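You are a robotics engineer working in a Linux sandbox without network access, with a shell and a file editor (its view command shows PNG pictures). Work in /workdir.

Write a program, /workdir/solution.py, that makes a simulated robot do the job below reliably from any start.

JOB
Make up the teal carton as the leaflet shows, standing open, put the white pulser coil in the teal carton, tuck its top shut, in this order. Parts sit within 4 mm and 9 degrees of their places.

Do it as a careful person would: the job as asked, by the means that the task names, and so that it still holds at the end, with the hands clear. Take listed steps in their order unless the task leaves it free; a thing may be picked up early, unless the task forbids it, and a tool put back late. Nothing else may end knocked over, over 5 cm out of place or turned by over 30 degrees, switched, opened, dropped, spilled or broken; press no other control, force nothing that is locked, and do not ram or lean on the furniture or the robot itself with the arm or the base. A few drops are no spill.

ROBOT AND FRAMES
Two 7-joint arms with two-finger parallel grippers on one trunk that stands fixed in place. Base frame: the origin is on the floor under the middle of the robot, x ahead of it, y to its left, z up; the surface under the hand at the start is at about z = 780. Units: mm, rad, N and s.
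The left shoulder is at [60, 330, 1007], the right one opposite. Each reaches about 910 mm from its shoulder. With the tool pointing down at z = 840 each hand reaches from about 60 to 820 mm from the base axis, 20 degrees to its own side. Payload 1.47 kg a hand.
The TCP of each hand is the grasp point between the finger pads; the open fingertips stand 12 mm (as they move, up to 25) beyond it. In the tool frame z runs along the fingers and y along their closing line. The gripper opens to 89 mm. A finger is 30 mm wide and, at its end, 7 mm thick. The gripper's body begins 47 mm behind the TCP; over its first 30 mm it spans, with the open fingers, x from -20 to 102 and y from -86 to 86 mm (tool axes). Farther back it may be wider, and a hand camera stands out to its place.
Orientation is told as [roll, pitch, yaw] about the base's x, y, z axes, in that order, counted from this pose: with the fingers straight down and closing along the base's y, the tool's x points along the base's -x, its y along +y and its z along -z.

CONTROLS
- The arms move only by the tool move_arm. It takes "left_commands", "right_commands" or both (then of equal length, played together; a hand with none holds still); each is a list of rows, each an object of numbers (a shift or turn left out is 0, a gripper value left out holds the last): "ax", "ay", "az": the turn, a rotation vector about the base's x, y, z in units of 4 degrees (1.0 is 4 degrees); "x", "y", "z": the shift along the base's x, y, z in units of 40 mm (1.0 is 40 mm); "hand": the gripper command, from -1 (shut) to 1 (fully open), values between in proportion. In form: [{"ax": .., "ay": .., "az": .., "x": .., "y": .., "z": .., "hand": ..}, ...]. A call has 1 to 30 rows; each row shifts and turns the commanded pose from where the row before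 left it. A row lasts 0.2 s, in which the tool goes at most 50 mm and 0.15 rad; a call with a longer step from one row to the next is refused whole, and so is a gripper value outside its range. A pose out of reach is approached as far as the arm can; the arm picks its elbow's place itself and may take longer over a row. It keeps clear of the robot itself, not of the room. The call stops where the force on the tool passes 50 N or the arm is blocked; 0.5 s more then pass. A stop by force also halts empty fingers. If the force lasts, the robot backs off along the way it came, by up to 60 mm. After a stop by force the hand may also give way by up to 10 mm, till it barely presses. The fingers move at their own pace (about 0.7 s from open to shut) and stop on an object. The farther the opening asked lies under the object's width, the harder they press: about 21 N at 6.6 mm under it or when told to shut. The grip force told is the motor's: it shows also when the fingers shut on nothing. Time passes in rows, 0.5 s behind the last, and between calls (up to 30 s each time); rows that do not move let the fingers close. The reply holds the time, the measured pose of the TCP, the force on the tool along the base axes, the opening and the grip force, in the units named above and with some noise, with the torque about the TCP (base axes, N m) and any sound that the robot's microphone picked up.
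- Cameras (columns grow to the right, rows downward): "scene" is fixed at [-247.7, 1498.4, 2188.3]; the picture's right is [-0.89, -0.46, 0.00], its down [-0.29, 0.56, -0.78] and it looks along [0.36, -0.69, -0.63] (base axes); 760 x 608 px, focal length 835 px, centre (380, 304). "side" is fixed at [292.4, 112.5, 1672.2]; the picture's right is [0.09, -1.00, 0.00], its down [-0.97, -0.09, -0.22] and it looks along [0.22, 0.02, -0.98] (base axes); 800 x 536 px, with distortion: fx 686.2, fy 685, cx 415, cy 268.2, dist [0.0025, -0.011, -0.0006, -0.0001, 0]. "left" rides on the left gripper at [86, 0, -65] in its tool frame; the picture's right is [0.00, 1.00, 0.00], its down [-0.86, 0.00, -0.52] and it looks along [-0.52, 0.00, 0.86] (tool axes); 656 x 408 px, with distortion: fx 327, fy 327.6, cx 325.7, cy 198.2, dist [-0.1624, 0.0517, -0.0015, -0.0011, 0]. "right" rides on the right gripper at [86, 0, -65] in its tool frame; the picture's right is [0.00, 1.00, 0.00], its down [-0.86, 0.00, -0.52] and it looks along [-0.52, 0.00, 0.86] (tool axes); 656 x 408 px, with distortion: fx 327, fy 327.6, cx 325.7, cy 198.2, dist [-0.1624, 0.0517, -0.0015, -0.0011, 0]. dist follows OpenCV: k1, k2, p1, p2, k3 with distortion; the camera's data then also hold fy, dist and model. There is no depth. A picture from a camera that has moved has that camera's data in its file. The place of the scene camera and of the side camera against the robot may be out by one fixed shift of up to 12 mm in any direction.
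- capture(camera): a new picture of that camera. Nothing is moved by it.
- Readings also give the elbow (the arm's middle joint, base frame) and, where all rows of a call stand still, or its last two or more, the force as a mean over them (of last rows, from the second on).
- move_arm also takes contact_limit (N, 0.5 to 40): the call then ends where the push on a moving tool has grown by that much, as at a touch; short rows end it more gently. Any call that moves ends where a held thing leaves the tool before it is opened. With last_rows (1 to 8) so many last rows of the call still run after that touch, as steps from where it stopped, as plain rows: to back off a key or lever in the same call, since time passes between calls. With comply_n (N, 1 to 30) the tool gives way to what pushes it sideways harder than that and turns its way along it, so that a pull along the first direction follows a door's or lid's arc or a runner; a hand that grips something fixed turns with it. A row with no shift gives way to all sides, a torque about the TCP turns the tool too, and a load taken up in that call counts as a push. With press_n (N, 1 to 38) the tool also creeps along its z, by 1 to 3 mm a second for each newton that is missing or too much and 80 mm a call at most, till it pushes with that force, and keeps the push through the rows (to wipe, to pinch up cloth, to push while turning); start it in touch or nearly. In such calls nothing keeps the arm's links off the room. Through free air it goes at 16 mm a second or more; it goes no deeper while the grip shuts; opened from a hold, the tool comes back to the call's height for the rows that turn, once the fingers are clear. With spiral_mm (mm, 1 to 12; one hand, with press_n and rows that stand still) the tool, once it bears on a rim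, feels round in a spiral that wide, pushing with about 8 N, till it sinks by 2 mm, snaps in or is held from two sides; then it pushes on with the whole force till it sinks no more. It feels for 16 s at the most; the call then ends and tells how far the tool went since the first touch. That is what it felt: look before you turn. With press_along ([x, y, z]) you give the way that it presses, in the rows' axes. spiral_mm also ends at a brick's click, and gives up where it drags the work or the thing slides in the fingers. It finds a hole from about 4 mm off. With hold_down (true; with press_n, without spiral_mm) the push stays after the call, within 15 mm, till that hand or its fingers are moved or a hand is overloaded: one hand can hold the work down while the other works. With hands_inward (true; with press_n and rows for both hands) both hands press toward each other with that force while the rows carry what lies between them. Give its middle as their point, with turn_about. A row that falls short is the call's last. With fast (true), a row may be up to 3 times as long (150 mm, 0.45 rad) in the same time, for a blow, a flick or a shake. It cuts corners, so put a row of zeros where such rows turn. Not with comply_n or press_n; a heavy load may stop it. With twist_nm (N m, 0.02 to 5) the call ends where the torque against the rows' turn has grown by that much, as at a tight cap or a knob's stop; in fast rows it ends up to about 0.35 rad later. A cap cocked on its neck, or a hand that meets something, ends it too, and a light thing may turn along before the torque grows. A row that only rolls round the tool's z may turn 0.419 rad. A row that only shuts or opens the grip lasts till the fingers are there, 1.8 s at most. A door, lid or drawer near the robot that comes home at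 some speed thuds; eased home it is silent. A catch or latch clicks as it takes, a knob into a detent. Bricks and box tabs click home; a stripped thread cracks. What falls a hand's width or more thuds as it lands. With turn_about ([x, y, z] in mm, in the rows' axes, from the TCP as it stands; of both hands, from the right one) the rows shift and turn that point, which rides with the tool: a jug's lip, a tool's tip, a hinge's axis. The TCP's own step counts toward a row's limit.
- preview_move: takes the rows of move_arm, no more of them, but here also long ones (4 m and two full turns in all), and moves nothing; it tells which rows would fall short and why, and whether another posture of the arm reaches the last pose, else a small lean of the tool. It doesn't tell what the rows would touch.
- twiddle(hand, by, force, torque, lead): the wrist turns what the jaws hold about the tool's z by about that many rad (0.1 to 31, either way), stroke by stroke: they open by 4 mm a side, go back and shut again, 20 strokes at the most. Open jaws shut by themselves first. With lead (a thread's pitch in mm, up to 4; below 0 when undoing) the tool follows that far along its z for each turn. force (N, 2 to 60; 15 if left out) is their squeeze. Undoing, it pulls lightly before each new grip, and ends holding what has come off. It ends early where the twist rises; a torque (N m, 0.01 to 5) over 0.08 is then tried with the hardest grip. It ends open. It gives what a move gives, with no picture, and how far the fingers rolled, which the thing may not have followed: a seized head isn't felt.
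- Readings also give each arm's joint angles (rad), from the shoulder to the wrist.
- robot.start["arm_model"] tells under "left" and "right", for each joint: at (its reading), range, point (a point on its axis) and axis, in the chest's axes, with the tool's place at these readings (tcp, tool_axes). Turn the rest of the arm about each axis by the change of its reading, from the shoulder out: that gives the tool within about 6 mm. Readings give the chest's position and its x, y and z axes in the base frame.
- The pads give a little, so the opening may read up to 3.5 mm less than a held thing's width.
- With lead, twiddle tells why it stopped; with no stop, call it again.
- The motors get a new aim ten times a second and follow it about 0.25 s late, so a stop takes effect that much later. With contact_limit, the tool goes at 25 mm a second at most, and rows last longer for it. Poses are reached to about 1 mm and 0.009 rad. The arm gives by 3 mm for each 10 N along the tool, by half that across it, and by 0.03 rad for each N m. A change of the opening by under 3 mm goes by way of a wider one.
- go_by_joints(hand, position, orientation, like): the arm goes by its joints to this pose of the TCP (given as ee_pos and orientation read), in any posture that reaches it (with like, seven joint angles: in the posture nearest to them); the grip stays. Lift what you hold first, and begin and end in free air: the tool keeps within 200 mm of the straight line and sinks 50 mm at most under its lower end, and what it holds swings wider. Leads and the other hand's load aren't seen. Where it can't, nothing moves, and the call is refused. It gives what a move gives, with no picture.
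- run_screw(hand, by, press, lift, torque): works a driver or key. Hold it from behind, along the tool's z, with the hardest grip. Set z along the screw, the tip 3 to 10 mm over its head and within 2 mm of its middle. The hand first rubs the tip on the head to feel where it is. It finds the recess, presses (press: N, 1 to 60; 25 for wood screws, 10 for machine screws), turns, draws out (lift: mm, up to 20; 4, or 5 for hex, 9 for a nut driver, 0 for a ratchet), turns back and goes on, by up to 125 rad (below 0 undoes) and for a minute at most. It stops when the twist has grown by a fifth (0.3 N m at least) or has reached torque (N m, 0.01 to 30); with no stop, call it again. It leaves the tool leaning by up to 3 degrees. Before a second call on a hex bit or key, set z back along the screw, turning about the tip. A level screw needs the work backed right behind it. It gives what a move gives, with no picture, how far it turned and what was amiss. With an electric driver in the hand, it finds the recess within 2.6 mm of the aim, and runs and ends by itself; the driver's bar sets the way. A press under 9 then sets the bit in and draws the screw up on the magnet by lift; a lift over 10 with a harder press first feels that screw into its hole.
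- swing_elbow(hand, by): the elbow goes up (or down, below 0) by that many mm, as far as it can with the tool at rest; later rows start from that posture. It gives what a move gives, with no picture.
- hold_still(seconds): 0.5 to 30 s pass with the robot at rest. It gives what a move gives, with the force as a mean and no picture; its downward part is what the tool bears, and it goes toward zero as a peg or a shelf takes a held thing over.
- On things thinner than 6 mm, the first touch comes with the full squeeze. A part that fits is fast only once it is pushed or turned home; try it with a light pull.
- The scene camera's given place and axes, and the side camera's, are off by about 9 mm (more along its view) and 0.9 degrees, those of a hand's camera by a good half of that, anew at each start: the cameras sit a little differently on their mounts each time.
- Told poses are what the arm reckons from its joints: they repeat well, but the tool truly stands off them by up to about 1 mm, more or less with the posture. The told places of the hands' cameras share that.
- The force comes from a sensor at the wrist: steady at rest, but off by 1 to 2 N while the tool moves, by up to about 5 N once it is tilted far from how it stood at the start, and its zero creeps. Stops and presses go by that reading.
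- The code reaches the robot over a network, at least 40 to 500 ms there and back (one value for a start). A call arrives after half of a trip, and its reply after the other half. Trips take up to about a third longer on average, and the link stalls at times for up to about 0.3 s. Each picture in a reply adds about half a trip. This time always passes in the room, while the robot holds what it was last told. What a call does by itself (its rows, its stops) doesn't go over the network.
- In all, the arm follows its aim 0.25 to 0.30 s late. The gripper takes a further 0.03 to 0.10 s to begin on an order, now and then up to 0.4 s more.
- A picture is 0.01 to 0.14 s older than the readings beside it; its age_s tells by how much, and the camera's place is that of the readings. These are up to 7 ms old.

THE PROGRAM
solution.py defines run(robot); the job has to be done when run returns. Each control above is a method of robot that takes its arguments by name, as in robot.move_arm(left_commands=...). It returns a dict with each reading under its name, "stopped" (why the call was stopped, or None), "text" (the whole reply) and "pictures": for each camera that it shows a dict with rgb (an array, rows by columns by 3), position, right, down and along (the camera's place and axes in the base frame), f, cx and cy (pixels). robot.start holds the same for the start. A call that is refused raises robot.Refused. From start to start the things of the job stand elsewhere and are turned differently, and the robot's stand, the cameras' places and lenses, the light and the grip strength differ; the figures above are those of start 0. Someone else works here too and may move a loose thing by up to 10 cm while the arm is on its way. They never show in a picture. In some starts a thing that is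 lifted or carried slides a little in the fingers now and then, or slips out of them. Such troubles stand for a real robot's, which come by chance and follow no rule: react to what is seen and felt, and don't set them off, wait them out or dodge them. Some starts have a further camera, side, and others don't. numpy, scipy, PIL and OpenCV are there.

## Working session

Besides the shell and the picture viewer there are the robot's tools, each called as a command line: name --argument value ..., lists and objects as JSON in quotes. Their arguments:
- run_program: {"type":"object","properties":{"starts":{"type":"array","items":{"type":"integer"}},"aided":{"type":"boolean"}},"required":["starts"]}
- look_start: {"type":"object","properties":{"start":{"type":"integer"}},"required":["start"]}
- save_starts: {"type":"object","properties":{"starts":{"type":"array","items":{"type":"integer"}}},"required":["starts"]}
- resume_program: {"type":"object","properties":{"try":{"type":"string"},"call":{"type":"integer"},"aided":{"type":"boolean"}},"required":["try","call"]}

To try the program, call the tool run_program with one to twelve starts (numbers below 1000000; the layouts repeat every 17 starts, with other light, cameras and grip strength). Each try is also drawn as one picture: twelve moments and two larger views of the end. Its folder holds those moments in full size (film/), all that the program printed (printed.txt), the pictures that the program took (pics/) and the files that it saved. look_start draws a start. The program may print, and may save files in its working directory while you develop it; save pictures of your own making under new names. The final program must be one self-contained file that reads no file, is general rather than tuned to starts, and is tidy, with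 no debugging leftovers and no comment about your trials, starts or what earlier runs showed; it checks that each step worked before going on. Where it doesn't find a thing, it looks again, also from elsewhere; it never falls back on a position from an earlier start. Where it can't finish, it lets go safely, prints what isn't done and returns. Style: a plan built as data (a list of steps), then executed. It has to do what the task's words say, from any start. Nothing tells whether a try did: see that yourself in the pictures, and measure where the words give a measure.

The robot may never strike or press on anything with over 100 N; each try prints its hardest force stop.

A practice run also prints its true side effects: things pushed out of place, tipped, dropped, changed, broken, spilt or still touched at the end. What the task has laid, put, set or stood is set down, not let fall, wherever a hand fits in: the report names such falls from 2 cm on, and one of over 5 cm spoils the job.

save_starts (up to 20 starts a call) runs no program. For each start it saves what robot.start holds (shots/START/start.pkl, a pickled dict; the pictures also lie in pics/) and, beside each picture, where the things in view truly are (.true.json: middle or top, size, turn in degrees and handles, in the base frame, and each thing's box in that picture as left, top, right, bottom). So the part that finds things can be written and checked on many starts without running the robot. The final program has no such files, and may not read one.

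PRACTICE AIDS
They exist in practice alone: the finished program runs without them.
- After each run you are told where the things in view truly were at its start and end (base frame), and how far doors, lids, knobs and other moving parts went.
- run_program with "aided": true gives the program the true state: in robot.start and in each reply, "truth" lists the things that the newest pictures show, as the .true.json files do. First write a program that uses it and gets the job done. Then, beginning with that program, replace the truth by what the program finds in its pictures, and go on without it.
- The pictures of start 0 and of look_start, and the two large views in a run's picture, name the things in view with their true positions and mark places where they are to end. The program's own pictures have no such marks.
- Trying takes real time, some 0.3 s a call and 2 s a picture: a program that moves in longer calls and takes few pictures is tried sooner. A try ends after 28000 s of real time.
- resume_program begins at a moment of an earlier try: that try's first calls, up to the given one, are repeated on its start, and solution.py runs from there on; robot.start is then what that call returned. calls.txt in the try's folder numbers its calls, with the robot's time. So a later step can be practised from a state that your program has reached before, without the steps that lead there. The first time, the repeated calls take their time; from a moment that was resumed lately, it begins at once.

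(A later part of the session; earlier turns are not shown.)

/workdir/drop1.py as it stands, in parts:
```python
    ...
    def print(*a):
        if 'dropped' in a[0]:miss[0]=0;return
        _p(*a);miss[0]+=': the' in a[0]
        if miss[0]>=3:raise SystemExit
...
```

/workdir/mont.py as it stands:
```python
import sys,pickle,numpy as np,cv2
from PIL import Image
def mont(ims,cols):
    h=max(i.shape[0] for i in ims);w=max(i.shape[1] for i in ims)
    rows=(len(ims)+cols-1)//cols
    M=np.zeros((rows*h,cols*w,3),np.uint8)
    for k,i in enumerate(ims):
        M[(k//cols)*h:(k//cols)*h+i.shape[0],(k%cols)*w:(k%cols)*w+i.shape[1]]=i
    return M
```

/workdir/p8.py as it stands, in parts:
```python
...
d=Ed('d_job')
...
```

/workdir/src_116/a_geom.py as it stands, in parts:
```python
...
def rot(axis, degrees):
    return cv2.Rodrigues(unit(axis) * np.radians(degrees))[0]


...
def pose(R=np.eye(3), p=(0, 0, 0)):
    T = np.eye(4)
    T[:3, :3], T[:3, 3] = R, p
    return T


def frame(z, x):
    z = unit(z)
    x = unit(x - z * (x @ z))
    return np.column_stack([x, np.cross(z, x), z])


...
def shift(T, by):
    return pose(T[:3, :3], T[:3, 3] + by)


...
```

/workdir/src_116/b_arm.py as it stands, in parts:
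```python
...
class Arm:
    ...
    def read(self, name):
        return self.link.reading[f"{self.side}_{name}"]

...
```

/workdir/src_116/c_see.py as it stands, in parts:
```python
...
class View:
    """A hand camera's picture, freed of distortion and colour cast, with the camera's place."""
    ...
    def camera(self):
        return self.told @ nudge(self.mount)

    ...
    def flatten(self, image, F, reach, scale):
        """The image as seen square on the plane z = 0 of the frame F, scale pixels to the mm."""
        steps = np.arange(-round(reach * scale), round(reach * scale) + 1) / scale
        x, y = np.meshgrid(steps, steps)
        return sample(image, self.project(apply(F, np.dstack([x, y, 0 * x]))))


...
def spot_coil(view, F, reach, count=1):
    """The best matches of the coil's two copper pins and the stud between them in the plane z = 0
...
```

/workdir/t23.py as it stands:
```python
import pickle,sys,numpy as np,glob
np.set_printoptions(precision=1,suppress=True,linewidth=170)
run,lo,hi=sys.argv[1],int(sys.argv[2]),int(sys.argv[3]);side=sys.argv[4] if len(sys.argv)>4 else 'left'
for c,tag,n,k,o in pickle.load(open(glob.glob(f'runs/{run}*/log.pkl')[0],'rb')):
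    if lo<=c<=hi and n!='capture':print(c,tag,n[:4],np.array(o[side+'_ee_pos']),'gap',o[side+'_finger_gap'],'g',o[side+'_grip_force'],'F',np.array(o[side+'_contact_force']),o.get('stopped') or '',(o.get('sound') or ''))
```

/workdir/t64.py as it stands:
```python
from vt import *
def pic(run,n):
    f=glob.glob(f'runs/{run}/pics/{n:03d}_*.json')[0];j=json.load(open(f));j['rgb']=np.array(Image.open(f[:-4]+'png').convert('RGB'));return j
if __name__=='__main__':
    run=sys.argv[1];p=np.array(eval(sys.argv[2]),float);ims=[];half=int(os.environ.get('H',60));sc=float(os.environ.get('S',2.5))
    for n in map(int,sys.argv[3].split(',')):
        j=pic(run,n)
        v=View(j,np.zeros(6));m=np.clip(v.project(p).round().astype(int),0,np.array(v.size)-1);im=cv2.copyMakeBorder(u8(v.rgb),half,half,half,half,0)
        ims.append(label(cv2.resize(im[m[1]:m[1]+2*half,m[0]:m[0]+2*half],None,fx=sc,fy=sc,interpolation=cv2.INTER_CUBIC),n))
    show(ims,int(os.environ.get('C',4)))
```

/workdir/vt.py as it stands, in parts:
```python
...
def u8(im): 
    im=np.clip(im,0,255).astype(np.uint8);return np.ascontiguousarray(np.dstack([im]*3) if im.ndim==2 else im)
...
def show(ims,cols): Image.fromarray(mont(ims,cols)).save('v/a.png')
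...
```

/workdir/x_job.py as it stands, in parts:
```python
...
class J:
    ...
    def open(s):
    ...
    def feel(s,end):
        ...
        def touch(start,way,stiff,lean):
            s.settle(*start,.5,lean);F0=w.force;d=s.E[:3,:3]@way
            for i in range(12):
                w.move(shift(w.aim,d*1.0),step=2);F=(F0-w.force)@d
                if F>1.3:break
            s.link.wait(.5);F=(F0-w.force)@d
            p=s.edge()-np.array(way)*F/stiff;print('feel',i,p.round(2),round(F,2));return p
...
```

```bash
cd /workdir && ls runs/117_start97 | grep state | tr '\n' ' '; python3 t23.py 117_start97 155 172 right; echo; python3 t23.py 112_start80 155 172 right | grep -A3 -B6 -i "left the"; echo;  python3 t23.py 117_start106 152 185 right | cut -c1-170
```

```text
state_0000_find_blank.pkl state_0001_survey.pkl state_0019_sight_blank.pkl state_0028_open_blank.pkl state_0041_lift_carton.pkl state_0050_square.pkl state_0065_creaseb.pkl state_0073_pinch_flaps.pkl state_0080_tuckb.pkl state_0111_turn_over.pkl state_0124_creaset.pkl state_0132_lay_back.pkl state_0140_widen.pkl state_0145_stand.pkl state_0156_pick_coil.pkl state_0168_recover_coil.pkl state_0186_recover_coil.pkl state_0204_recover_coil.pkl state_0222_recover_coil.pkl state_0240_recover_coil.pkl 156 stand move [ 548.5 -173.7  924.4] gap 16.1 g 0.1 F [ 0.1 -0.1  0.5]  
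157 pick_coil move [ 549.2 -173.4  949.4] gap 16.1 g 0.1 F [-0.1  0.2  0.3]  
158 pick_coil move [489.2 -49.7 913.3] gap 40.0 g 0.0 F [ 0.2 -0.2  0. ]  
159 pick_coil move [488.7 -48.6 854. ] gap 40.0 g 0.0 F [0.  0.  0.4]  
161 pick_coil move [488.8 -49.1 813.3] gap 40.0 g 0.0 F [ 0.1 -0.2  0.2]  
163 pick_coil move [488.8 -49.3 813.2] gap 23.9 g 25.1 F [ 0.2 -0.2  0.1]  
164 pick_coil move [488.9 -49.  899. ] gap 14.0 g 0.1 F [ 0.3 -0.1  0. ]  
165 pick_coil move [489.4 -49.5 899.3] gap 14.0 g 0.0 F [ 0.8 -0.5 -0.1] stopped in row 2 (right hand): the held thing left the tool; the commanded pose is now the measured one 
166 pick_coil move [487.6 -48.3 969.5] gap 14.0 g 0.1 F [-0.2  0.   0. ]  
167 pick_coil move [487.7 -48.2 969.4] gap 14.0 g 0.0 F [ 0.3 -0.1 -0.2]  
168 pick_coil move [487.7 -48.1 969.4] gap 14.0 g 0.1 F [ 0.1  0.2 -0.1]  
169 recover_coil move [ 561.5 -103.9  911.5] gap 14.0 g 0.1 F [ 0.2 -0.3 -0.3]  
171 recover_coil move [ 561.4 -104.3 1000.4] gap 14.0 g 0.0 F [ 0.4 -0.1 -0.1]  
172 recover_coil go_b [ 399.3 -300.3 1100.3] gap 14.0 g 0.1 F [0.  0.2 0.1]  


152 stand move [490.6  25.  924.7] gap 15.8 g 0.1 F [-0.5  0.   0.1]  
153 pick_coil move [490.5  24.5 949.6] gap 15.8 g 0.0 F [-0.3 -0.1 -0.1]  
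154 pick_coil move [534.2 125.8 913.2] gap 39.6 g 0.1 F [-0.1 -0.3  0. ]  
155 pick_coil move [533.2 124.  853.9] gap 39.6 g 0.0 F [0. 0. 0.]  
157 pick_coil move [532.2 124.8 813.1] gap 39.6 g 0.1 F [ 0.  -0.2  0.3]  
159 pick_coil move [532.1 124.8 813.1] gap 24.4 g 26.2 F [-0.3 -0.2  0.4]  
160 pick_coil move [532.7 124.9 898.4] gap 24.1 g 25.9 F [ 0.  -0.1  0. ]  
161 put_coil move [492.1  24.4 910.5] gap 24.1 g 26.2 F [-0.3  0.  -0.2]  
163 put_coil move [486.6  34.1 884.1] gap 24.1 g 26.4 F [ 0.1 -0.2 -0.3]  
164 put_coil move [485.1  38.4 844.2] gap 24.1 g 25.5 F [ 0.  -0.1 -0.1]  
165 put_coil move [485.4  39.  845.1] gap 28.1 g 0.0 F [ 0.1 -0.1  0.2]  
166 put_coil move [485.2  39.2 915.2] gap 28.1 g 0.0 F [-0.1 -0.1 -0.1]  
167 put_coil move [464.2  90.5 910.8] gap 28.1 g 0.1 F [ 0.  -0.2  0.2]  
169 centre_coil move [463.8  90.9 910.6] gap 28.1 g 0.1 F [-0.2 -0.1  0. ]  
171 centre_coil move [491.5  25.  924.1] gap 28.1 g 0.1 F [-0.2 -0.2  0.1]  
173 centre_coil move [489.2  41.3 904.7] gap 0.0 g 22.8 F [-0.1 -0.2  0. ]  
174 centre_coil move [487.4  41.7 830.4] gap 0.0 g 22.9 F [0.  0.2 0.1]  
175 centre_coil move [487.5  41.7 826.1] gap 0.0 g 22.3 F [-0.3  0.   0.8] stopped in row 7 (right hand): the force on the tool changed by as much as was asked; the comma
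176 centre_coil move [483.7  37.9 825.8] gap 0.0 g 22.7 F [0.5 0.5 2.1]  
177 centre_coil move [483.3  38.2 900.3] gap 0.0 g 22.6 F [-0.1 -0.1 -0.1]  
178 centre_coil move [465.1  92.9 910.7] gap 0.0 g 22.6 F [ 0.3 -0.1  0. ]  
180 centre_coil move [465.   92.9 910.6] gap 0.0 g 22.3 F [-0.3  0.   0. ]  
182 centre_coil move [489.7  26.7 923.3] gap 0.0 g 22.8 F [-0.4  0.   0. ]  
184 steady move [489.9  26.6 923.4] gap 0.0 g 23.0 F [-0.4  0.   0. ]  
```

```bash
cd /workdir && sed -n 1,30p x_job.py | cut -c1-220 && cat mk.py && cat > solution.py <<'EOF'
import numpy as np
def run(robot):
    def tell(tag,o):
        t=robot.capture(camera='left');t2=robot.capture(camera='right');d={}
        for x in (t.get('truth') or [])+(t2.get('truth') or []):d[x['name']]=x
        g=lambda n,k:d[n].get(k) if n in d else None
        print(tag,o['right_ee_pos'],o['right_finger_gap'],o['right_contact_force'],o.get('stopped'),'| floor',g('teal carton top','top') or g('teal carton','top'),g('teal carton','centre'),g('teal carton','yaw'),g('teal carton','tilt'),'coil',g('white pulser coil','centre'),'BL',g('bottom lid','now'),'BT',g('bottom tuck','now'),'S',g('carton panel','now'),'TL',g('top lid','now'),'D1',g('top far-side dust flap','now'),'D2',g('top label-side dust flap','now'))
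    tell('start',robot.start)
    tell('open',robot.move_arm(right_commands=[{'hand':28/44.5-1}]))
    for i in range(4):tell('up',robot.move_arm(right_commands=[{'z':6.25/40}]))
    for i in range(3):tell('up',robot.move_arm(right_commands=[{'z':7.5/40}]*2))
EOF
```

```text
np.set_printoptions(precision=1,suppress=True,linewidth=150)
import pickle
SHORT={'side panel':'S','top lid':'TL','top tuck':'TT','bottom lid':'BL','bottom tuck':'BT','bottom label-side dust flap':'BD2','bottom far-side dust flap':'BD1','top label-side dust flap':'TD2','top far-side dust flap':
def parts(T):
    o={}
    for t in T or []:
        n=SHORT.get(t['name'])
        if t['name']=='teal carton':n='C' if 'centre' in t else 'G'
        if n:o[n]=t
    return o
def true_pose(p):
    S=np.radians(p['S']['now'] if 'S' in p else 90);s,c=22*np.sin(S),22*np.cos(S)
    KP={'BL':(s,-22.5,c),'TL':(-s,22.5,-c),'BD1':(0,-21.55,22),'BD2':(0,-21.55,-22),'TD1':(0,21.55,22),'TD2':(0,21.55,-22)}
    n=[k for k in KP if k in p]
    if len(n)<3:return None
    A=np.array([KP[k] for k in n],float);B=np.array([p[k]['pivot'] for k in n],float)
    A2=list(A-A.mean(0));B2=list(B-B.mean(0))
    R=Rotation.align_vectors(B2,A2)[0].as_matrix()
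    for k in n:
        ax=np.array(p[k]['axis']);m=Z if k[1]=='L' else np.array([s,0,c])/22
        A2.append(m*60);B2.append(ax*60*np.sign(ax@R@m))
    R=Rotation.align_vectors(B2,A2)[0].as_matrix()
    return pose(R,B.mean(0)-R@A.mean(0))
def holder_grip(pitch,tip):
    return tips(BASE,rot(X,-pitch)@frame(-Z,Y),tip,SIDE)[0]
GRIP=holder_grip(15,(0,-2,-4));STEADY=holder_grip(25,(0,-2,9))
OVER=frame(-Z,-X)
def across(lean): return frame(rot(Y,lean)@-Z,Y)
PICKING=[0.3,0.15,0.05,2.0,0.0,1.0,1.95];WORKING=[0.7,0.2,0,1.6,0,1.3,0.5]
class J:
#!/usr/bin/env python3
# mk.py [final] [OPT=val ...] [resume=RUN:tag]
import sys,glob,base64,zlib,pickle,numpy as np
s=''.join(open(f'src/{f}.py').read() for f in('a_geom','b_arm','c_see','d_job','e_plan'))
if 'final' not in sys.argv:
    x=open('x_job.py').read();opts=''
    for a in sys.argv[1:]:
        k,v=a.split('=',1)
        if k=='resume':
            run,tag=v.split(':');f=sorted(glob.glob(f'runs/{run}*/state_*{tag}.pkl'))[0];d=pickle.load(open(f,'rb'))
            t=d[2].get('table')
            if t:
                for n in('to_edge','to_tall'):t[n]=np.minimum(t[n],130).round().astype(np.float32)
            opts+=f'STATE={base64.b64encode(zlib.compress(pickle.dumps(d),9))!r}\n';print(f,'call',d[0])
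        elif k=='extra':s+=open(v).read()
        else:opts+=f'{k}={v!r}\n' if k=='STOP' else f'{k}={v}\n'
    s+=open('src/z_dev.py').read().replace('#PARTS',x[x.index('SHORT='):x.index('def holder_grip')]).replace('#OPTIONS',opts)
compile(s,'s','exec');open('solution.py','w').write(s)
```

resume_program --try "116_start106" --call 160 --aided true

```text
start 106: the program ran to its end; ended at 277 s after 26 calls; force stops 0; side effects: none; picture: runs/118_start106/film.png
truly, at the start (base frame, mm): white pulser coil middle [533.0, 124.0, 790.0], turned 102.0 degrees; teal carton top [558.0, 196.0, 819.0], turned 175.0 degrees; back box flap middle [565.0, -144.0, 915.0], turned to -18.0 degrees (shut 90.0, open -18.0); left box flap middle [456.0, -230.0, 912.0], turned to -18.0 degrees (shut 90.0, open -18.0); sealed carton middle [495.0, -183.0, 850.0], turned 0.0 degrees; sealed carton middle [542.0, -183.0, 850.0], turned 0.0 degrees; sealed carton middle [588.0, -183.0, 850.0], turned 0.0 degrees; sealed carton middle [495.0, -230.0, 850.0], turned 0.0 degrees; sealed carton middle [542.0, -230.0, 850.0], turned 0.0 degrees; sealed carton middle [635.0, -183.0, 850.0], turned 0.0 degrees; top tuck middle [523.0, 293.0, 802.0], turned to 0.0 degrees (shut 90.0, open 0.0); bottom tuck middle [554.0, 145.0, 796.0], turned to -0.0 degrees (shut 90.0, open 0.0); top lid middle [521.0, 265.0, 802.0], turned to 0.0 degrees (shut 90.0, open 0.0); sealed carton middle [588.0, -230.0, 850.0], turned 0.0 degrees; right box flap middle [674.0, -230.0, 912.0], turned to -18.0 degrees (shut 90.0, open -18.0); carton panel middle [517.0, 221.0, 802.0], turned to 6.0 degrees (shut 0.0, open 90.0)
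truly, at the end (base frame, mm): teal carton middle [464.0, 29.0, 803.0], turned -67.0 degrees; white pulser coil middle [485.0, 39.0, 792.0], turned -71.0 degrees; teal carton top [485.0, 38.0, 783.0], turned -67.0 degrees; top far-side dust flap middle [477.0, 59.0, 836.0], turned to 0.0 degrees (shut 90.0, open 0.0); top tuck middle [540.0, 61.0, 853.0], turned to 67.0 degrees (shut 90.0, open 0.0); top label-side dust flap middle [495.0, 11.0, 834.0], turned to -33.2 degrees (shut 90.0, open 0.0); top lid middle [523.0, 54.0, 836.0], turned to -61.0 degrees (shut 90.0, open 0.0); carton panel middle [476.0, 59.0, 803.0], turned to 89.4 degrees (shut 0.0, open 90.0); carton panel middle [506.0, 46.0, 803.0], turned to 89.4 degrees (shut 0.0, open 90.0); side panel middle [494.0, 17.0, 803.0], turned to 89.4 degrees (shut 0.0, open 90.0); bottom tuck middle [503.0, 46.0, 787.0], turned to 100.1 degrees (shut 90.0, open 0.0); bottom far-side dust flap middle [479.0, 48.0, 781.0], turned to 89.4 degrees (shut 90.0, open 0.0); bottom label-side dust flap middle [490.0, 28.0, 781.0], turned to 89.6 degrees (shut 90.0, open 0.0); bottom lid middle [485.0, 38.0, 780.0], turned to 90.0 degrees (shut 90.0, open 0.0); back box flap middle [565.0, -144.0, 915.0], turned to -18.0 degrees (shut 90.0, open -18.0); blank rest middle [542.0, 218.0, 789.0], turned -95.0 degrees
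truly, parts that move: back box flap turns from 90 (shut) to -18 (open) degrees: -18 at the start, -18 to -18 on the way, -18 at the end; left box flap turns from 90 (shut) to -18 (open) degrees: -18 at the start, -18 to -18 on the way, -18 at the end; top tuck turns from 90 (shut) to 0 (open) degrees: 0 at the start, 0 to 74.7 on the way, 67 at the end; bottom tuck turns from 90 (shut) to 0 (open) degrees: -0 at the start, -0 to 100.1 on the way, 100.1 at the end; top lid turns from 90 (shut) to 0 (open) degrees: 0 at the start, -90.7 to 0.2 on the way, -61 at the end; right box flap turns from 90 (shut) to -18 (open) degrees: -18 at the start, -18 to -18 on the way, -18 at the end; carton panel turns from 0 (shut) to 90 (open) degrees: 6 at the start, 6 to 6 on the way, 6 at the end; front box flap turns from 90 (shut) to -18 (open) degrees: -18 at the start, -18 to -18 on the way, -18 at the end
start [484.4, 39.3, 844.5] 24.1 [-0.1, 0.0, -0.3] None | floor [485.0, 38.0, 783.0] None -67.0 None coil [485.0, 39.0, 822.0] BL 90.0 BT 100.1 S 89.6 TL -62.5 D1 0.0 D2 -33.2
open [484.5, 38.9, 844.3] 28.1 [-0.1, -0.2, 0.1] None | floor [485.0, 38.0, 783.0] None -67.0 None coil [485.0, 39.0, 792.0] BL 90.0 BT 100.1 S 89.4 TL -73.4 D1 0.0 D2 -33.2
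up [484.2, 38.9, 850.2] 28.1 [0.0, -0.1, 0.2] None | floor [485.0, 38.0, 783.0] None -67.0 None coil [485.0, 39.0, 792.0] BL 90.0 BT 100.1 S 89.4 TL -61.0 D1 0.0 D2 -33.2
up [484.4, 39.8, 856.5] 28.1 [0.0, 0.0, -0.2] None | floor [485.0, 38.0, 783.0] None -67.0 None coil [485.0, 39.0, 792.0] BL 90.0 BT 100.1 S 89.4 TL -61.0 D1 0.0 D2 -33.2
up [484.4, 39.5, 863.4] 28.1 [-0.1, 0.0, 0.0] None | floor [485.0, 38.0, 783.0] None -67.0 None coil [485.0, 39.0, 792.0] BL 90.0 BT 100.1 S 89.4 TL -61.0 D1 0.0 D2 -33.2
up [484.6, 39.5, 869.4] 28.1 [-0.4, -0.1, -0.1] None | floor [485.0, 38.0, 783.0] None -67.0 None coil [485.0, 39.0, 792.0] BL 90.0 BT 100.1 S 89.4 TL -61.0 D1 0.0 D2 -33.2
up [484.3, 39.3, 883.7] 28.1 [0.0, -0.3, -0.3] None | floor [485.0, 38.0, 783.0] None -67.0 None coil [485.0, 39.0, 792.0] BL 90.0 BT 100.1 S 89.4 TL -61.0 D1 0.0 D2 -33.2
up [484.3, 39.3, 899.4] 28.1 [0.0, -0.2, -0.1] None | floor [485.0, 38.0, 783.0] None -67.0 None coil [485.0, 39.0, 792.0] BL 90.0 BT 100.1 S 89.4 TL -61.0 D1 0.0 D2 -33.2
up [484.5, 39.3, 914.4] 28.1 [-0.1, 0.0, -0.3] None | floor [485.0, 38.0, 783.0] None -67.0 None coil [485.0, 39.0, 792.0] BL 90.0 BT 100.1 S 89.4 TL -61.0 D1 0.0 D2 -33.2
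```

```bash
cd /workdir && python3 - <<'EOF'
s=open('solution.py').read()
s=s[:s.index("    tell('open'")]
open('solution.py','w').write(s)
EOF
```

```text
(no output)
```

resume_program --try "116_start106" --call 162 --aided true

```text
start 106: the program ran to its end; ended at 271 s after 2 calls; force stops 0; side effects: none; picture: runs/119_start106/film.png
truly, at the start (base frame, mm): white pulser coil middle [533.0, 124.0, 790.0], turned 102.0 degrees; teal carton top [558.0, 196.0, 819.0], turned 175.0 degrees; back box flap middle [565.0, -144.0, 915.0], turned to -18.0 degrees (shut 90.0, open -18.0); left box flap middle [456.0, -230.0, 912.0], turned to -18.0 degrees (shut 90.0, open -18.0); sealed carton middle [495.0, -183.0, 850.0], turned 0.0 degrees; sealed carton middle [542.0, -183.0, 850.0], turned 0.0 degrees; sealed carton middle [588.0, -183.0, 850.0], turned 0.0 degrees; sealed carton middle [495.0, -230.0, 850.0], turned 0.0 degrees; sealed carton middle [542.0, -230.0, 850.0], turned 0.0 degrees; sealed carton middle [635.0, -183.0, 850.0], turned 0.0 degrees; top tuck middle [523.0, 293.0, 802.0], turned to 0.0 degrees (shut 90.0, open 0.0); bottom tuck middle [554.0, 145.0, 796.0], turned to -0.0 degrees (shut 90.0, open 0.0); top lid middle [521.0, 265.0, 802.0], turned to 0.0 degrees (shut 90.0, open 0.0); sealed carton middle [588.0, -230.0, 850.0], turned 0.0 degrees; right box flap middle [674.0, -230.0, 912.0], turned to -18.0 degrees (shut 90.0, open -18.0); carton panel middle [517.0, 221.0, 802.0], turned to 6.0 degrees (shut 0.0, open 90.0)
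truly, at the end (base frame, mm): teal carton middle [469.0, 18.0, 810.0], turned -65.0 degrees; white pulser coil middle [491.0, 26.0, 799.0], turned -68.0 degrees; teal carton top [493.0, 19.0, 792.0], turned -65.0 degrees; top label-side dust flap middle [493.0, 17.0, 850.0], turned to -33.2 degrees (shut 90.0, open 0.0); top tuck middle [532.0, 74.0, 855.0], turned to 67.0 degrees (shut 90.0, open 0.0); top lid middle [520.0, 59.0, 840.0], turned to -59.8 degrees (shut 90.0, open 0.0); top far-side dust flap middle [475.0, 60.0, 829.0], turned to 0.0 degrees (shut 90.0, open 0.0); side panel middle [497.0, 10.0, 820.0], turned to 90.8 degrees (shut 0.0, open 90.0); carton panel middle [509.0, 38.0, 810.0], turned to 90.8 degrees (shut 0.0, open 90.0); carton panel middle [480.0, 46.0, 800.0], turned to 90.8 degrees (shut 0.0, open 90.0); bottom tuck middle [510.0, 30.0, 796.0], turned to 100.1 degrees (shut 90.0, open 0.0); bottom lid middle [493.0, 19.0, 790.0], turned to 90.0 degrees (shut 90.0, open 0.0); bottom far-side dust flap middle [488.0, 28.0, 786.0], turned to 89.1 degrees (shut 90.0, open 0.0); bottom label-side dust flap middle [502.0, 2.0, 790.0], turned to 27.5 degrees (shut 90.0, open 0.0); back box flap middle [565.0, -144.0, 915.0], turned to -18.0 degrees (shut 90.0, open -18.0); blank rest middle [542.0, 218.0, 789.0], turned -95.0 degrees
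truly, parts that move: back box flap turns from 90 (shut) to -18 (open) degrees: -18 at the start, -18 to -18 on the way, -18 at the end; left box flap turns from 90 (shut) to -18 (open) degrees: -18 at the start, -18 to -18 on the way, -18 at the end; top tuck turns from 90 (shut) to 0 (open) degrees: 0 at the start, 0 to 67 on the way, 67 at the end; bottom tuck turns from 90 (shut) to 0 (open) degrees: -0 at the start, -0 to 100.1 on the way, 100.1 at the end; top lid turns from 90 (shut) to 0 (open) degrees: 0 at the start, -87.2 to 0 on the way, -59.8 at the end; right box flap turns from 90 (shut) to -18 (open) degrees: -18 at the start, -18 to -18 on the way, -18 at the end; carton panel turns from 0 (shut) to 90 (open) degrees: 6 at the start, 6 to 6 on the way, 6 at the end; top far-side dust flap turns from 90 (shut) to 0 (open) degrees: 0 at the start, 0 to 0 on the way, 0 at the end
start [484.3, 39.1, 914.1] 28.1 [0.0, -0.3, -0.1] None | floor [493.0, 19.0, 792.0] None -65.0 None coil [491.0, 26.0, 799.0] BL 90.0 BT 100.1 S 90.8 TL -59.8 D1 0.0 D2 -33.2
```

```bash
cd /workdir && python3 - <<'EOF'
s=open('solution.py').read()
s=s.replace("'D2',g(","'BD2',g('bottom label-side dust flap','now'),'D2',g(")
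s+="""    for i in range(9):tell('up',robot.move_arm(right_commands=[{'z':6.25/40}]))
"""
open('solution.py','w').write(s)
EOF
```

```text
(no output)
```

resume_program --try "116_start106" --call 161 --aided true

```text
start 106: the program ran to its end; ended at 278 s after 29 calls; force stops 0; side effects: none; picture: runs/120_start106/film.png
truly, at the start (base frame, mm): white pulser coil middle [533.0, 124.0, 790.0], turned 102.0 degrees; teal carton top [558.0, 196.0, 819.0], turned 175.0 degrees; back box flap middle [565.0, -144.0, 915.0], turned to -18.0 degrees (shut 90.0, open -18.0); left box flap middle [456.0, -230.0, 912.0], turned to -18.0 degrees (shut 90.0, open -18.0); sealed carton middle [495.0, -183.0, 850.0], turned 0.0 degrees; sealed carton middle [542.0, -183.0, 850.0], turned 0.0 degrees; sealed carton middle [588.0, -183.0, 850.0], turned 0.0 degrees; sealed carton middle [495.0, -230.0, 850.0], turned 0.0 degrees; sealed carton middle [542.0, -230.0, 850.0], turned 0.0 degrees; sealed carton middle [635.0, -183.0, 850.0], turned 0.0 degrees; top tuck middle [523.0, 293.0, 802.0], turned to 0.0 degrees (shut 90.0, open 0.0); bottom tuck middle [554.0, 145.0, 796.0], turned to -0.0 degrees (shut 90.0, open 0.0); top lid middle [521.0, 265.0, 802.0], turned to 0.0 degrees (shut 90.0, open 0.0); sealed carton middle [588.0, -230.0, 850.0], turned 0.0 degrees; right box flap middle [674.0, -230.0, 912.0], turned to -18.0 degrees (shut 90.0, open -18.0); carton panel middle [517.0, 221.0, 802.0], turned to 6.0 degrees (shut 0.0, open 90.0)
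truly, at the end (base frame, mm): teal carton middle [470.0, 20.0, 810.0], turned -67.0 degrees; white pulser coil middle [492.0, 26.0, 799.0], turned -70.0 degrees; teal carton top [494.0, 20.0, 792.0], turned -67.0 degrees; top label-side dust flap middle [494.0, 18.0, 850.0], turned to -33.2 degrees (shut 90.0, open 0.0); top lid middle [522.0, 59.0, 840.0], turned to -59.8 degrees (shut 90.0, open 0.0); top far-side dust flap middle [477.0, 61.0, 829.0], turned to 0.0 degrees (shut 90.0, open 0.0); top tuck middle [535.0, 74.0, 856.0], turned to 67.0 degrees (shut 90.0, open 0.0); side panel middle [498.0, 11.0, 820.0], turned to 90.7 degrees (shut 0.0, open 90.0); carton panel middle [511.0, 38.0, 810.0], turned to 90.7 degrees (shut 0.0, open 90.0); carton panel middle [482.0, 47.0, 800.0], turned to 90.7 degrees (shut 0.0, open 90.0); bottom lid middle [494.0, 19.0, 790.0], turned to 90.0 degrees (shut 90.0, open 0.0); bottom far-side dust flap middle [489.0, 29.0, 786.0], turned to 89.1 degrees (shut 90.0, open 0.0); bottom label-side dust flap middle [503.0, 2.0, 790.0], turned to 27.5 degrees (shut 90.0, open 0.0); back box flap middle [565.0, -144.0, 915.0], turned to -18.0 degrees (shut 90.0, open -18.0); blank rest middle [542.0, 218.0, 789.0], turned -95.0 degrees; sealed carton middle [495.0, -183.0, 850.0], turned 0.0 degrees
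truly, parts that move: back box flap turns from 90 (shut) to -18 (open) degrees: -18 at the start, -18 to -18 on the way, -18 at the end; left box flap turns from 90 (shut) to -18 (open) degrees: -18 at the start, -18 to -18 on the way, -18 at the end; top tuck turns from 90 (shut) to 0 (open) degrees: 0 at the start, 0 to 67 on the way, 67 at the end; bottom tuck turns from 90 (shut) to 0 (open) degrees: -0 at the start, -0 to 100.1 on the way, 100.1 at the end; top lid turns from 90 (shut) to 0 (open) degrees: 0 at the start, -87.9 to 0 on the way, -59.8 at the end; right box flap turns from 90 (shut) to -18 (open) degrees: -18 at the start, -18 to -18 on the way, -18 at the end; carton panel turns from 0 (shut) to 90 (open) degrees: 6 at the start, 6 to 6 on the way, 6 at the end; top far-side dust flap turns from 90 (shut) to 0 (open) degrees: 0 at the start, 0 to 0 on the way, 0 at the end
start [484.4, 38.9, 844.4] 28.1 [0.0, 0.0, 0.5] None | floor [485.0, 38.0, 784.0] None -68.0 None coil [485.0, 39.0, 793.0] BL 90.1 BT 100.1 S 89.5 TL -87.2 D1 0.0 BD2 82.1 D2 -33.2
up [484.1, 39.0, 850.6] 28.1 [0.0, -0.1, 0.1] None | floor [484.0, 39.0, 790.0] None -68.0 None coil [485.0, 40.0, 799.0] BL 90.0 BT None S 89.7 TL -87.6 D1 0.0 BD2 65.4 D2 -33.2
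up [484.1, 39.1, 856.9] 28.1 [-0.1, -0.1, 0.2] None | floor [483.0, 43.0, 795.0] None -67.0 None coil [482.0, 46.0, 803.0] BL 90.0 BT None S 90.1 TL -71.5 D1 0.0 BD2 48.9 D2 -33.2
up [484.4, 39.5, 863.1] 28.1 [-0.1, -0.2, 0.0] None | floor [494.0, 20.0, 792.0] None -67.0 None coil [492.0, 26.0, 799.0] BL 90.0 BT None S 90.7 TL -59.8 D1 0.0 BD2 27.5 D2 -33.2
up [484.1, 39.5, 869.0] 28.1 [0.1, -0.1, -0.1] None | floor [494.0, 20.0, 792.0] None -67.0 None coil [492.0, 26.0, 799.0] BL 90.0 BT None S 90.7 TL -59.8 D1 0.0 BD2 27.5 D2 -33.2
up [484.1, 39.6, 875.2] 28.1 [-0.2, -0.4, -0.2] None | floor [494.0, 20.0, 792.0] None -67.0 None coil [492.0, 26.0, 799.0] BL 90.0 BT None S 90.7 TL -59.8 D1 0.0 BD2 27.5 D2 -33.2
up [484.6, 39.3, 881.8] 28.1 [-0.1, 0.0, -0.1] None | floor [494.0, 20.0, 792.0] None -67.0 None coil [492.0, 26.0, 799.0] BL 90.0 BT None S 90.7 TL -59.8 D1 0.0 BD2 27.5 D2 -33.2
up [484.3, 38.8, 888.0] 28.1 [0.0, -0.1, -0.1] None | floor [494.0, 20.0, 792.0] None -67.0 None coil [492.0, 26.0, 799.0] BL 90.0 BT None S 90.7 TL -59.8 D1 0.0 BD2 27.5 D2 -33.2
up [484.6, 39.9, 894.2] 28.1 [-0.2, -0.2, -0.2] None | floor [494.0, 20.0, 792.0] None -67.0 None coil [492.0, 26.0, 799.0] BL 90.0 BT None S 90.7 TL -59.8 D1 0.0 BD2 27.5 D2 -33.2
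up [484.4, 38.9, 899.9] 28.1 [-0.1, 0.0, -0.2] None | floor [494.0, 20.0, 792.0] None -67.0 None coil [492.0, 26.0, 799.0] BL 90.0 BT None S 90.7 TL -59.8 D1 0.0 BD2 27.5 D2 -33.2
```

```bash
cd /workdir && ls runs/117_start106 | grep -i "coil" | tr '\n' ' '; python3 - <<'EOF'
from vt import *
from t64 import pic
ims=[]
for n in(190,):
    j=pic('116_start106',n);ims.append(cv2.resize(j['rgb'][150:408,150:500],None,fx=2,fy=2,interpolation=cv2.INTER_CUBIC))
f=sorted(glob.glob('runs/118_start106/pics/*left.png'));print(f[:4])
ims.append(cv2.resize(np.array(Image.open(f[1]).convert('RGB'))[100:358,150:500],None,fx=2,fy=2,interpolation=cv2.INTER_CUBIC))
show([u8(np.float32(i/255)**.6*255) for i in ims],2)
EOF
```

```text
d_0156_pick_coil.pkl d_0158_pick_coil.pkl d_0162_put_coil.pkl d_0168_put_coil.pkl d_0170_centre_coil.pkl d_0172_centre_coil.pkl d_0179_centre_coil.pkl d_0181_centre_coil.pkl d_0183_centre_coil.pkl state_0152_pick_coil.pkl state_0160_put_coil.pkl state_0168_centre_coil.pkl ['runs/118_start106/pics/194_left.png', 'runs/118_start106/pics/197_left.png', 'runs/118_start106/pics/200_left.png', 'runs/118_start106/pics/203_left.png']
```

View /workdir/v/a.png

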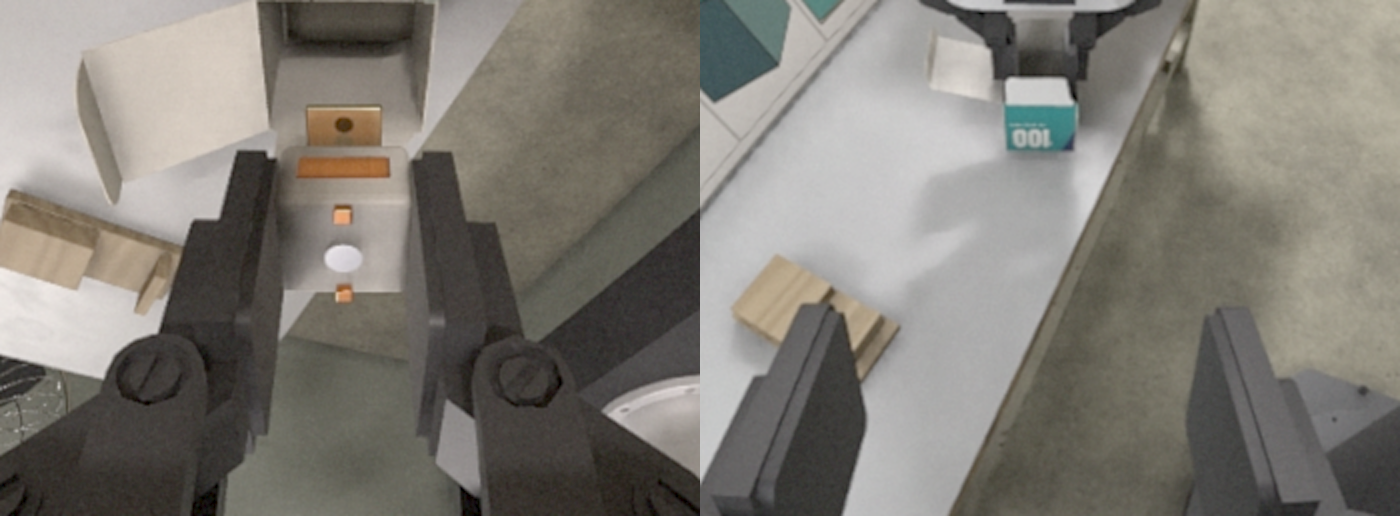

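```bash
cd /workdir && python3 - <<'EOF'
s=open('solution.py').read()
s=s[:s.index("    for i in range(9)")]
s+="""    for i in range(12):
        o=robot.move_arm(right_commands=[{'z':-1.25/40}]);tell('down',o)
        if o['right_contact_force'][2]>4:break
"""
open('solution.py','w').write(s)
EOF
```

```text
(no output)
```

resume_program --try "116_start106" --call 160 --aided true

```text
start 106: the program ran to its end; ended at 272 s after 14 calls; force stops 0; side effects: white coil is still touched; teal carton is still touched; teal carton  back is still touched; teal carton  lid is still touched; picture: runs/121_start106/film.png
truly, at the start (base frame, mm): white pulser coil middle [533.0, 124.0, 790.0], turned 102.0 degrees; teal carton top [558.0, 196.0, 819.0], turned 175.0 degrees; back box flap middle [565.0, -144.0, 915.0], turned to -18.0 degrees (shut 90.0, open -18.0); left box flap middle [456.0, -230.0, 912.0], turned to -18.0 degrees (shut 90.0, open -18.0); sealed carton middle [495.0, -183.0, 850.0], turned 0.0 degrees; sealed carton middle [542.0, -183.0, 850.0], turned 0.0 degrees; sealed carton middle [588.0, -183.0, 850.0], turned 0.0 degrees; sealed carton middle [495.0, -230.0, 850.0], turned 0.0 degrees; sealed carton middle [542.0, -230.0, 850.0], turned 0.0 degrees; sealed carton middle [635.0, -183.0, 850.0], turned 0.0 degrees; top tuck middle [523.0, 293.0, 802.0], turned to 0.0 degrees (shut 90.0, open 0.0); bottom tuck middle [554.0, 145.0, 796.0], turned to -0.0 degrees (shut 90.0, open 0.0); top lid middle [521.0, 265.0, 802.0], turned to 0.0 degrees (shut 90.0, open 0.0); sealed carton middle [588.0, -230.0, 850.0], turned 0.0 degrees; right box flap middle [674.0, -230.0, 912.0], turned to -18.0 degrees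 (shut 90.0, open -18.0); carton panel middle [517.0, 221.0, 802.0], turned to 6.0 degrees (shut 0.0, open 90.0)
truly, at the end (base frame, mm): teal carton middle [465.0, 30.0, 803.0], turned -67.0 degrees; white pulser coil middle [485.0, 39.0, 820.0], turned -66.0 degrees; teal carton top [486.0, 39.0, 782.0], turned -67.0 degrees; top far-side dust flap middle [478.0, 60.0, 835.0], turned to 0.0 degrees (shut 90.0, open 0.0); top label-side dust flap middle [495.0, 12.0, 833.0], turned to -33.2 degrees (shut 90.0, open 0.0); carton panel middle [477.0, 59.0, 803.0], turned to 89.6 degrees (shut 0.0, open 90.0); carton panel middle [506.0, 47.0, 803.0], turned to 89.6 degrees (shut 0.0, open 90.0); side panel middle [494.0, 18.0, 803.0], turned to 89.6 degrees (shut 0.0, open 90.0); top lid middle [526.0, 55.0, 825.0], turned to -90.2 degrees (shut 90.0, open 0.0); bottom label-side dust flap middle [491.0, 29.0, 782.0], turned to 94.8 degrees (shut 90.0, open 0.0); bottom far-side dust flap middle [480.0, 48.0, 781.0], turned to 89.4 degrees (shut 90.0, open 0.0); bottom lid middle [486.0, 39.0, 780.0], turned to 90.0 degrees (shut 90.0, open 0.0); top tuck middle [548.0, 65.0, 831.0], turned to 67.0 degrees (shut 90.0, open 0.0); blank rest middle [542.0, 218.0, 789.0], turned -95.0 degrees; back box flap middle [565.0, -144.0, 915.0], turned to -18.0 degrees (shut 90.0, open -18.0); sealed carton middle [495.0, -183.0, 850.0], turned 0.0 degrees
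truly, parts that move: back box flap turns from 90 (shut) to -18 (open) degrees: -18 at the start, -18 to -18 on the way, -18 at the end; left box flap turns from 90 (shut) to -18 (open) degrees: -18 at the start, -18 to -18 on the way, -18 at the end; top tuck turns from 90 (shut) to 0 (open) degrees: 0 at the start, 0 to 67 on the way, 67 at the end; bottom tuck turns from 90 (shut) to 0 (open) degrees: -0 at the start, -0 to 100.1 on the way, 100.1 at the end; top lid turns from 90 (shut) to 0 (open) degrees: 0 at the start, -90.2 to 0 on the way, -90.2 at the end; right box flap turns from 90 (shut) to -18 (open) degrees: -18 at the start, -18 to -18 on the way, -18 at the end; carton panel turns from 0 (shut) to 90 (open) degrees: 6 at the start, 6 to 6 on the way, 6 at the end; top far-side dust flap turns from 90 (shut) to 0 (open) degrees: 0 at the start, 0 to 0 on the way, 0 at the end
start [484.4, 39.3, 844.5] 24.1 [-0.1, 0.0, -0.3] None | floor [485.0, 38.0, 783.0] None -67.0 None coil [485.0, 39.0, 822.0] BL 90.0 BT 100.1 S 89.6 TL -62.5 D1 0.0 BD2 94.8 D2 -33.2
down [484.4, 38.9, 843.2] 24.1 [0.0, -0.2, -0.2] None | floor [485.0, 38.0, 783.0] None -67.0 None coil [485.0, 39.0, 821.0] BL 90.0 BT None S 89.5 TL -82.5 D1 0.0 BD2 94.8 D2 -33.2
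down [484.3, 39.0, 842.8] 24.1 [-0.4, -0.2, 1.2] None | floor [486.0, 38.0, 783.0] None -67.0 None coil [485.0, 39.0, 820.0] BL 90.0 BT None S 89.6 TL -88.6 D1 0.0 BD2 94.8 D2 -33.2
down [484.3, 39.1, 842.3] 24.1 [-0.9, -0.6, 3.8] None | floor [486.0, 38.0, 782.0] None -67.0 None coil [485.0, 39.0, 820.0] BL 90.0 BT None S 89.6 TL -90.1 D1 0.0 BD2 94.8 D2 -33.2
down [484.5, 39.3, 842.2] 24.1 [-1.4, -1.3, 5.8] None | floor [486.0, 39.0, 782.0] None -67.0 None coil [485.0, 39.0, 820.0] BL 90.0 BT None S 89.6 TL -90.2 D1 0.0 BD2 94.8 D2 -33.2
```

```bash
cd /workdir
python3 - <<'EOF'
from vt import *
from t64 import pic
ims=[]
for n in (206,208):
    v=View(pic('116_start97',n),np.zeros(6))
    s,F=spot_coil(v,pose(p=(585,-72,799)),30)[0];F=shift(F,-19*Z)
    if F[:3,0]@(v.camera[:3,3]-F[:3,3])<0:F=F@pose(rot(Z,180))
    print(s,F[:3,3])
    for G in (F@pose(frame(X,Y),(11.35,0,10)),F@pose(p=(0,0,17.7)),F@pose(p=(0,0,1.2))):
        im=u8(v.flatten(v.rgb,G,20,8))
        for k in range(0,321,40):im[k,::4]=255;im[::4,k]=255
        ims.append(im)
for n in (217,223,227):
    v=View(pic('116_start97',n),np.zeros(6));p=np.array([592,-83,792.]);G=pose(frame(p-v.camera[:3,3],v.camera[:3,0]),p)
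    ims.append(u8(v.flatten(np.clip(-v.tint,0,.5)*500,G,40,4)))
show(ims,3)
EOF
```

```text
0.5609226226806641 [580.  -69.7 780. ]
0.47561371326446533 [581.3 -68.  780. ]
```

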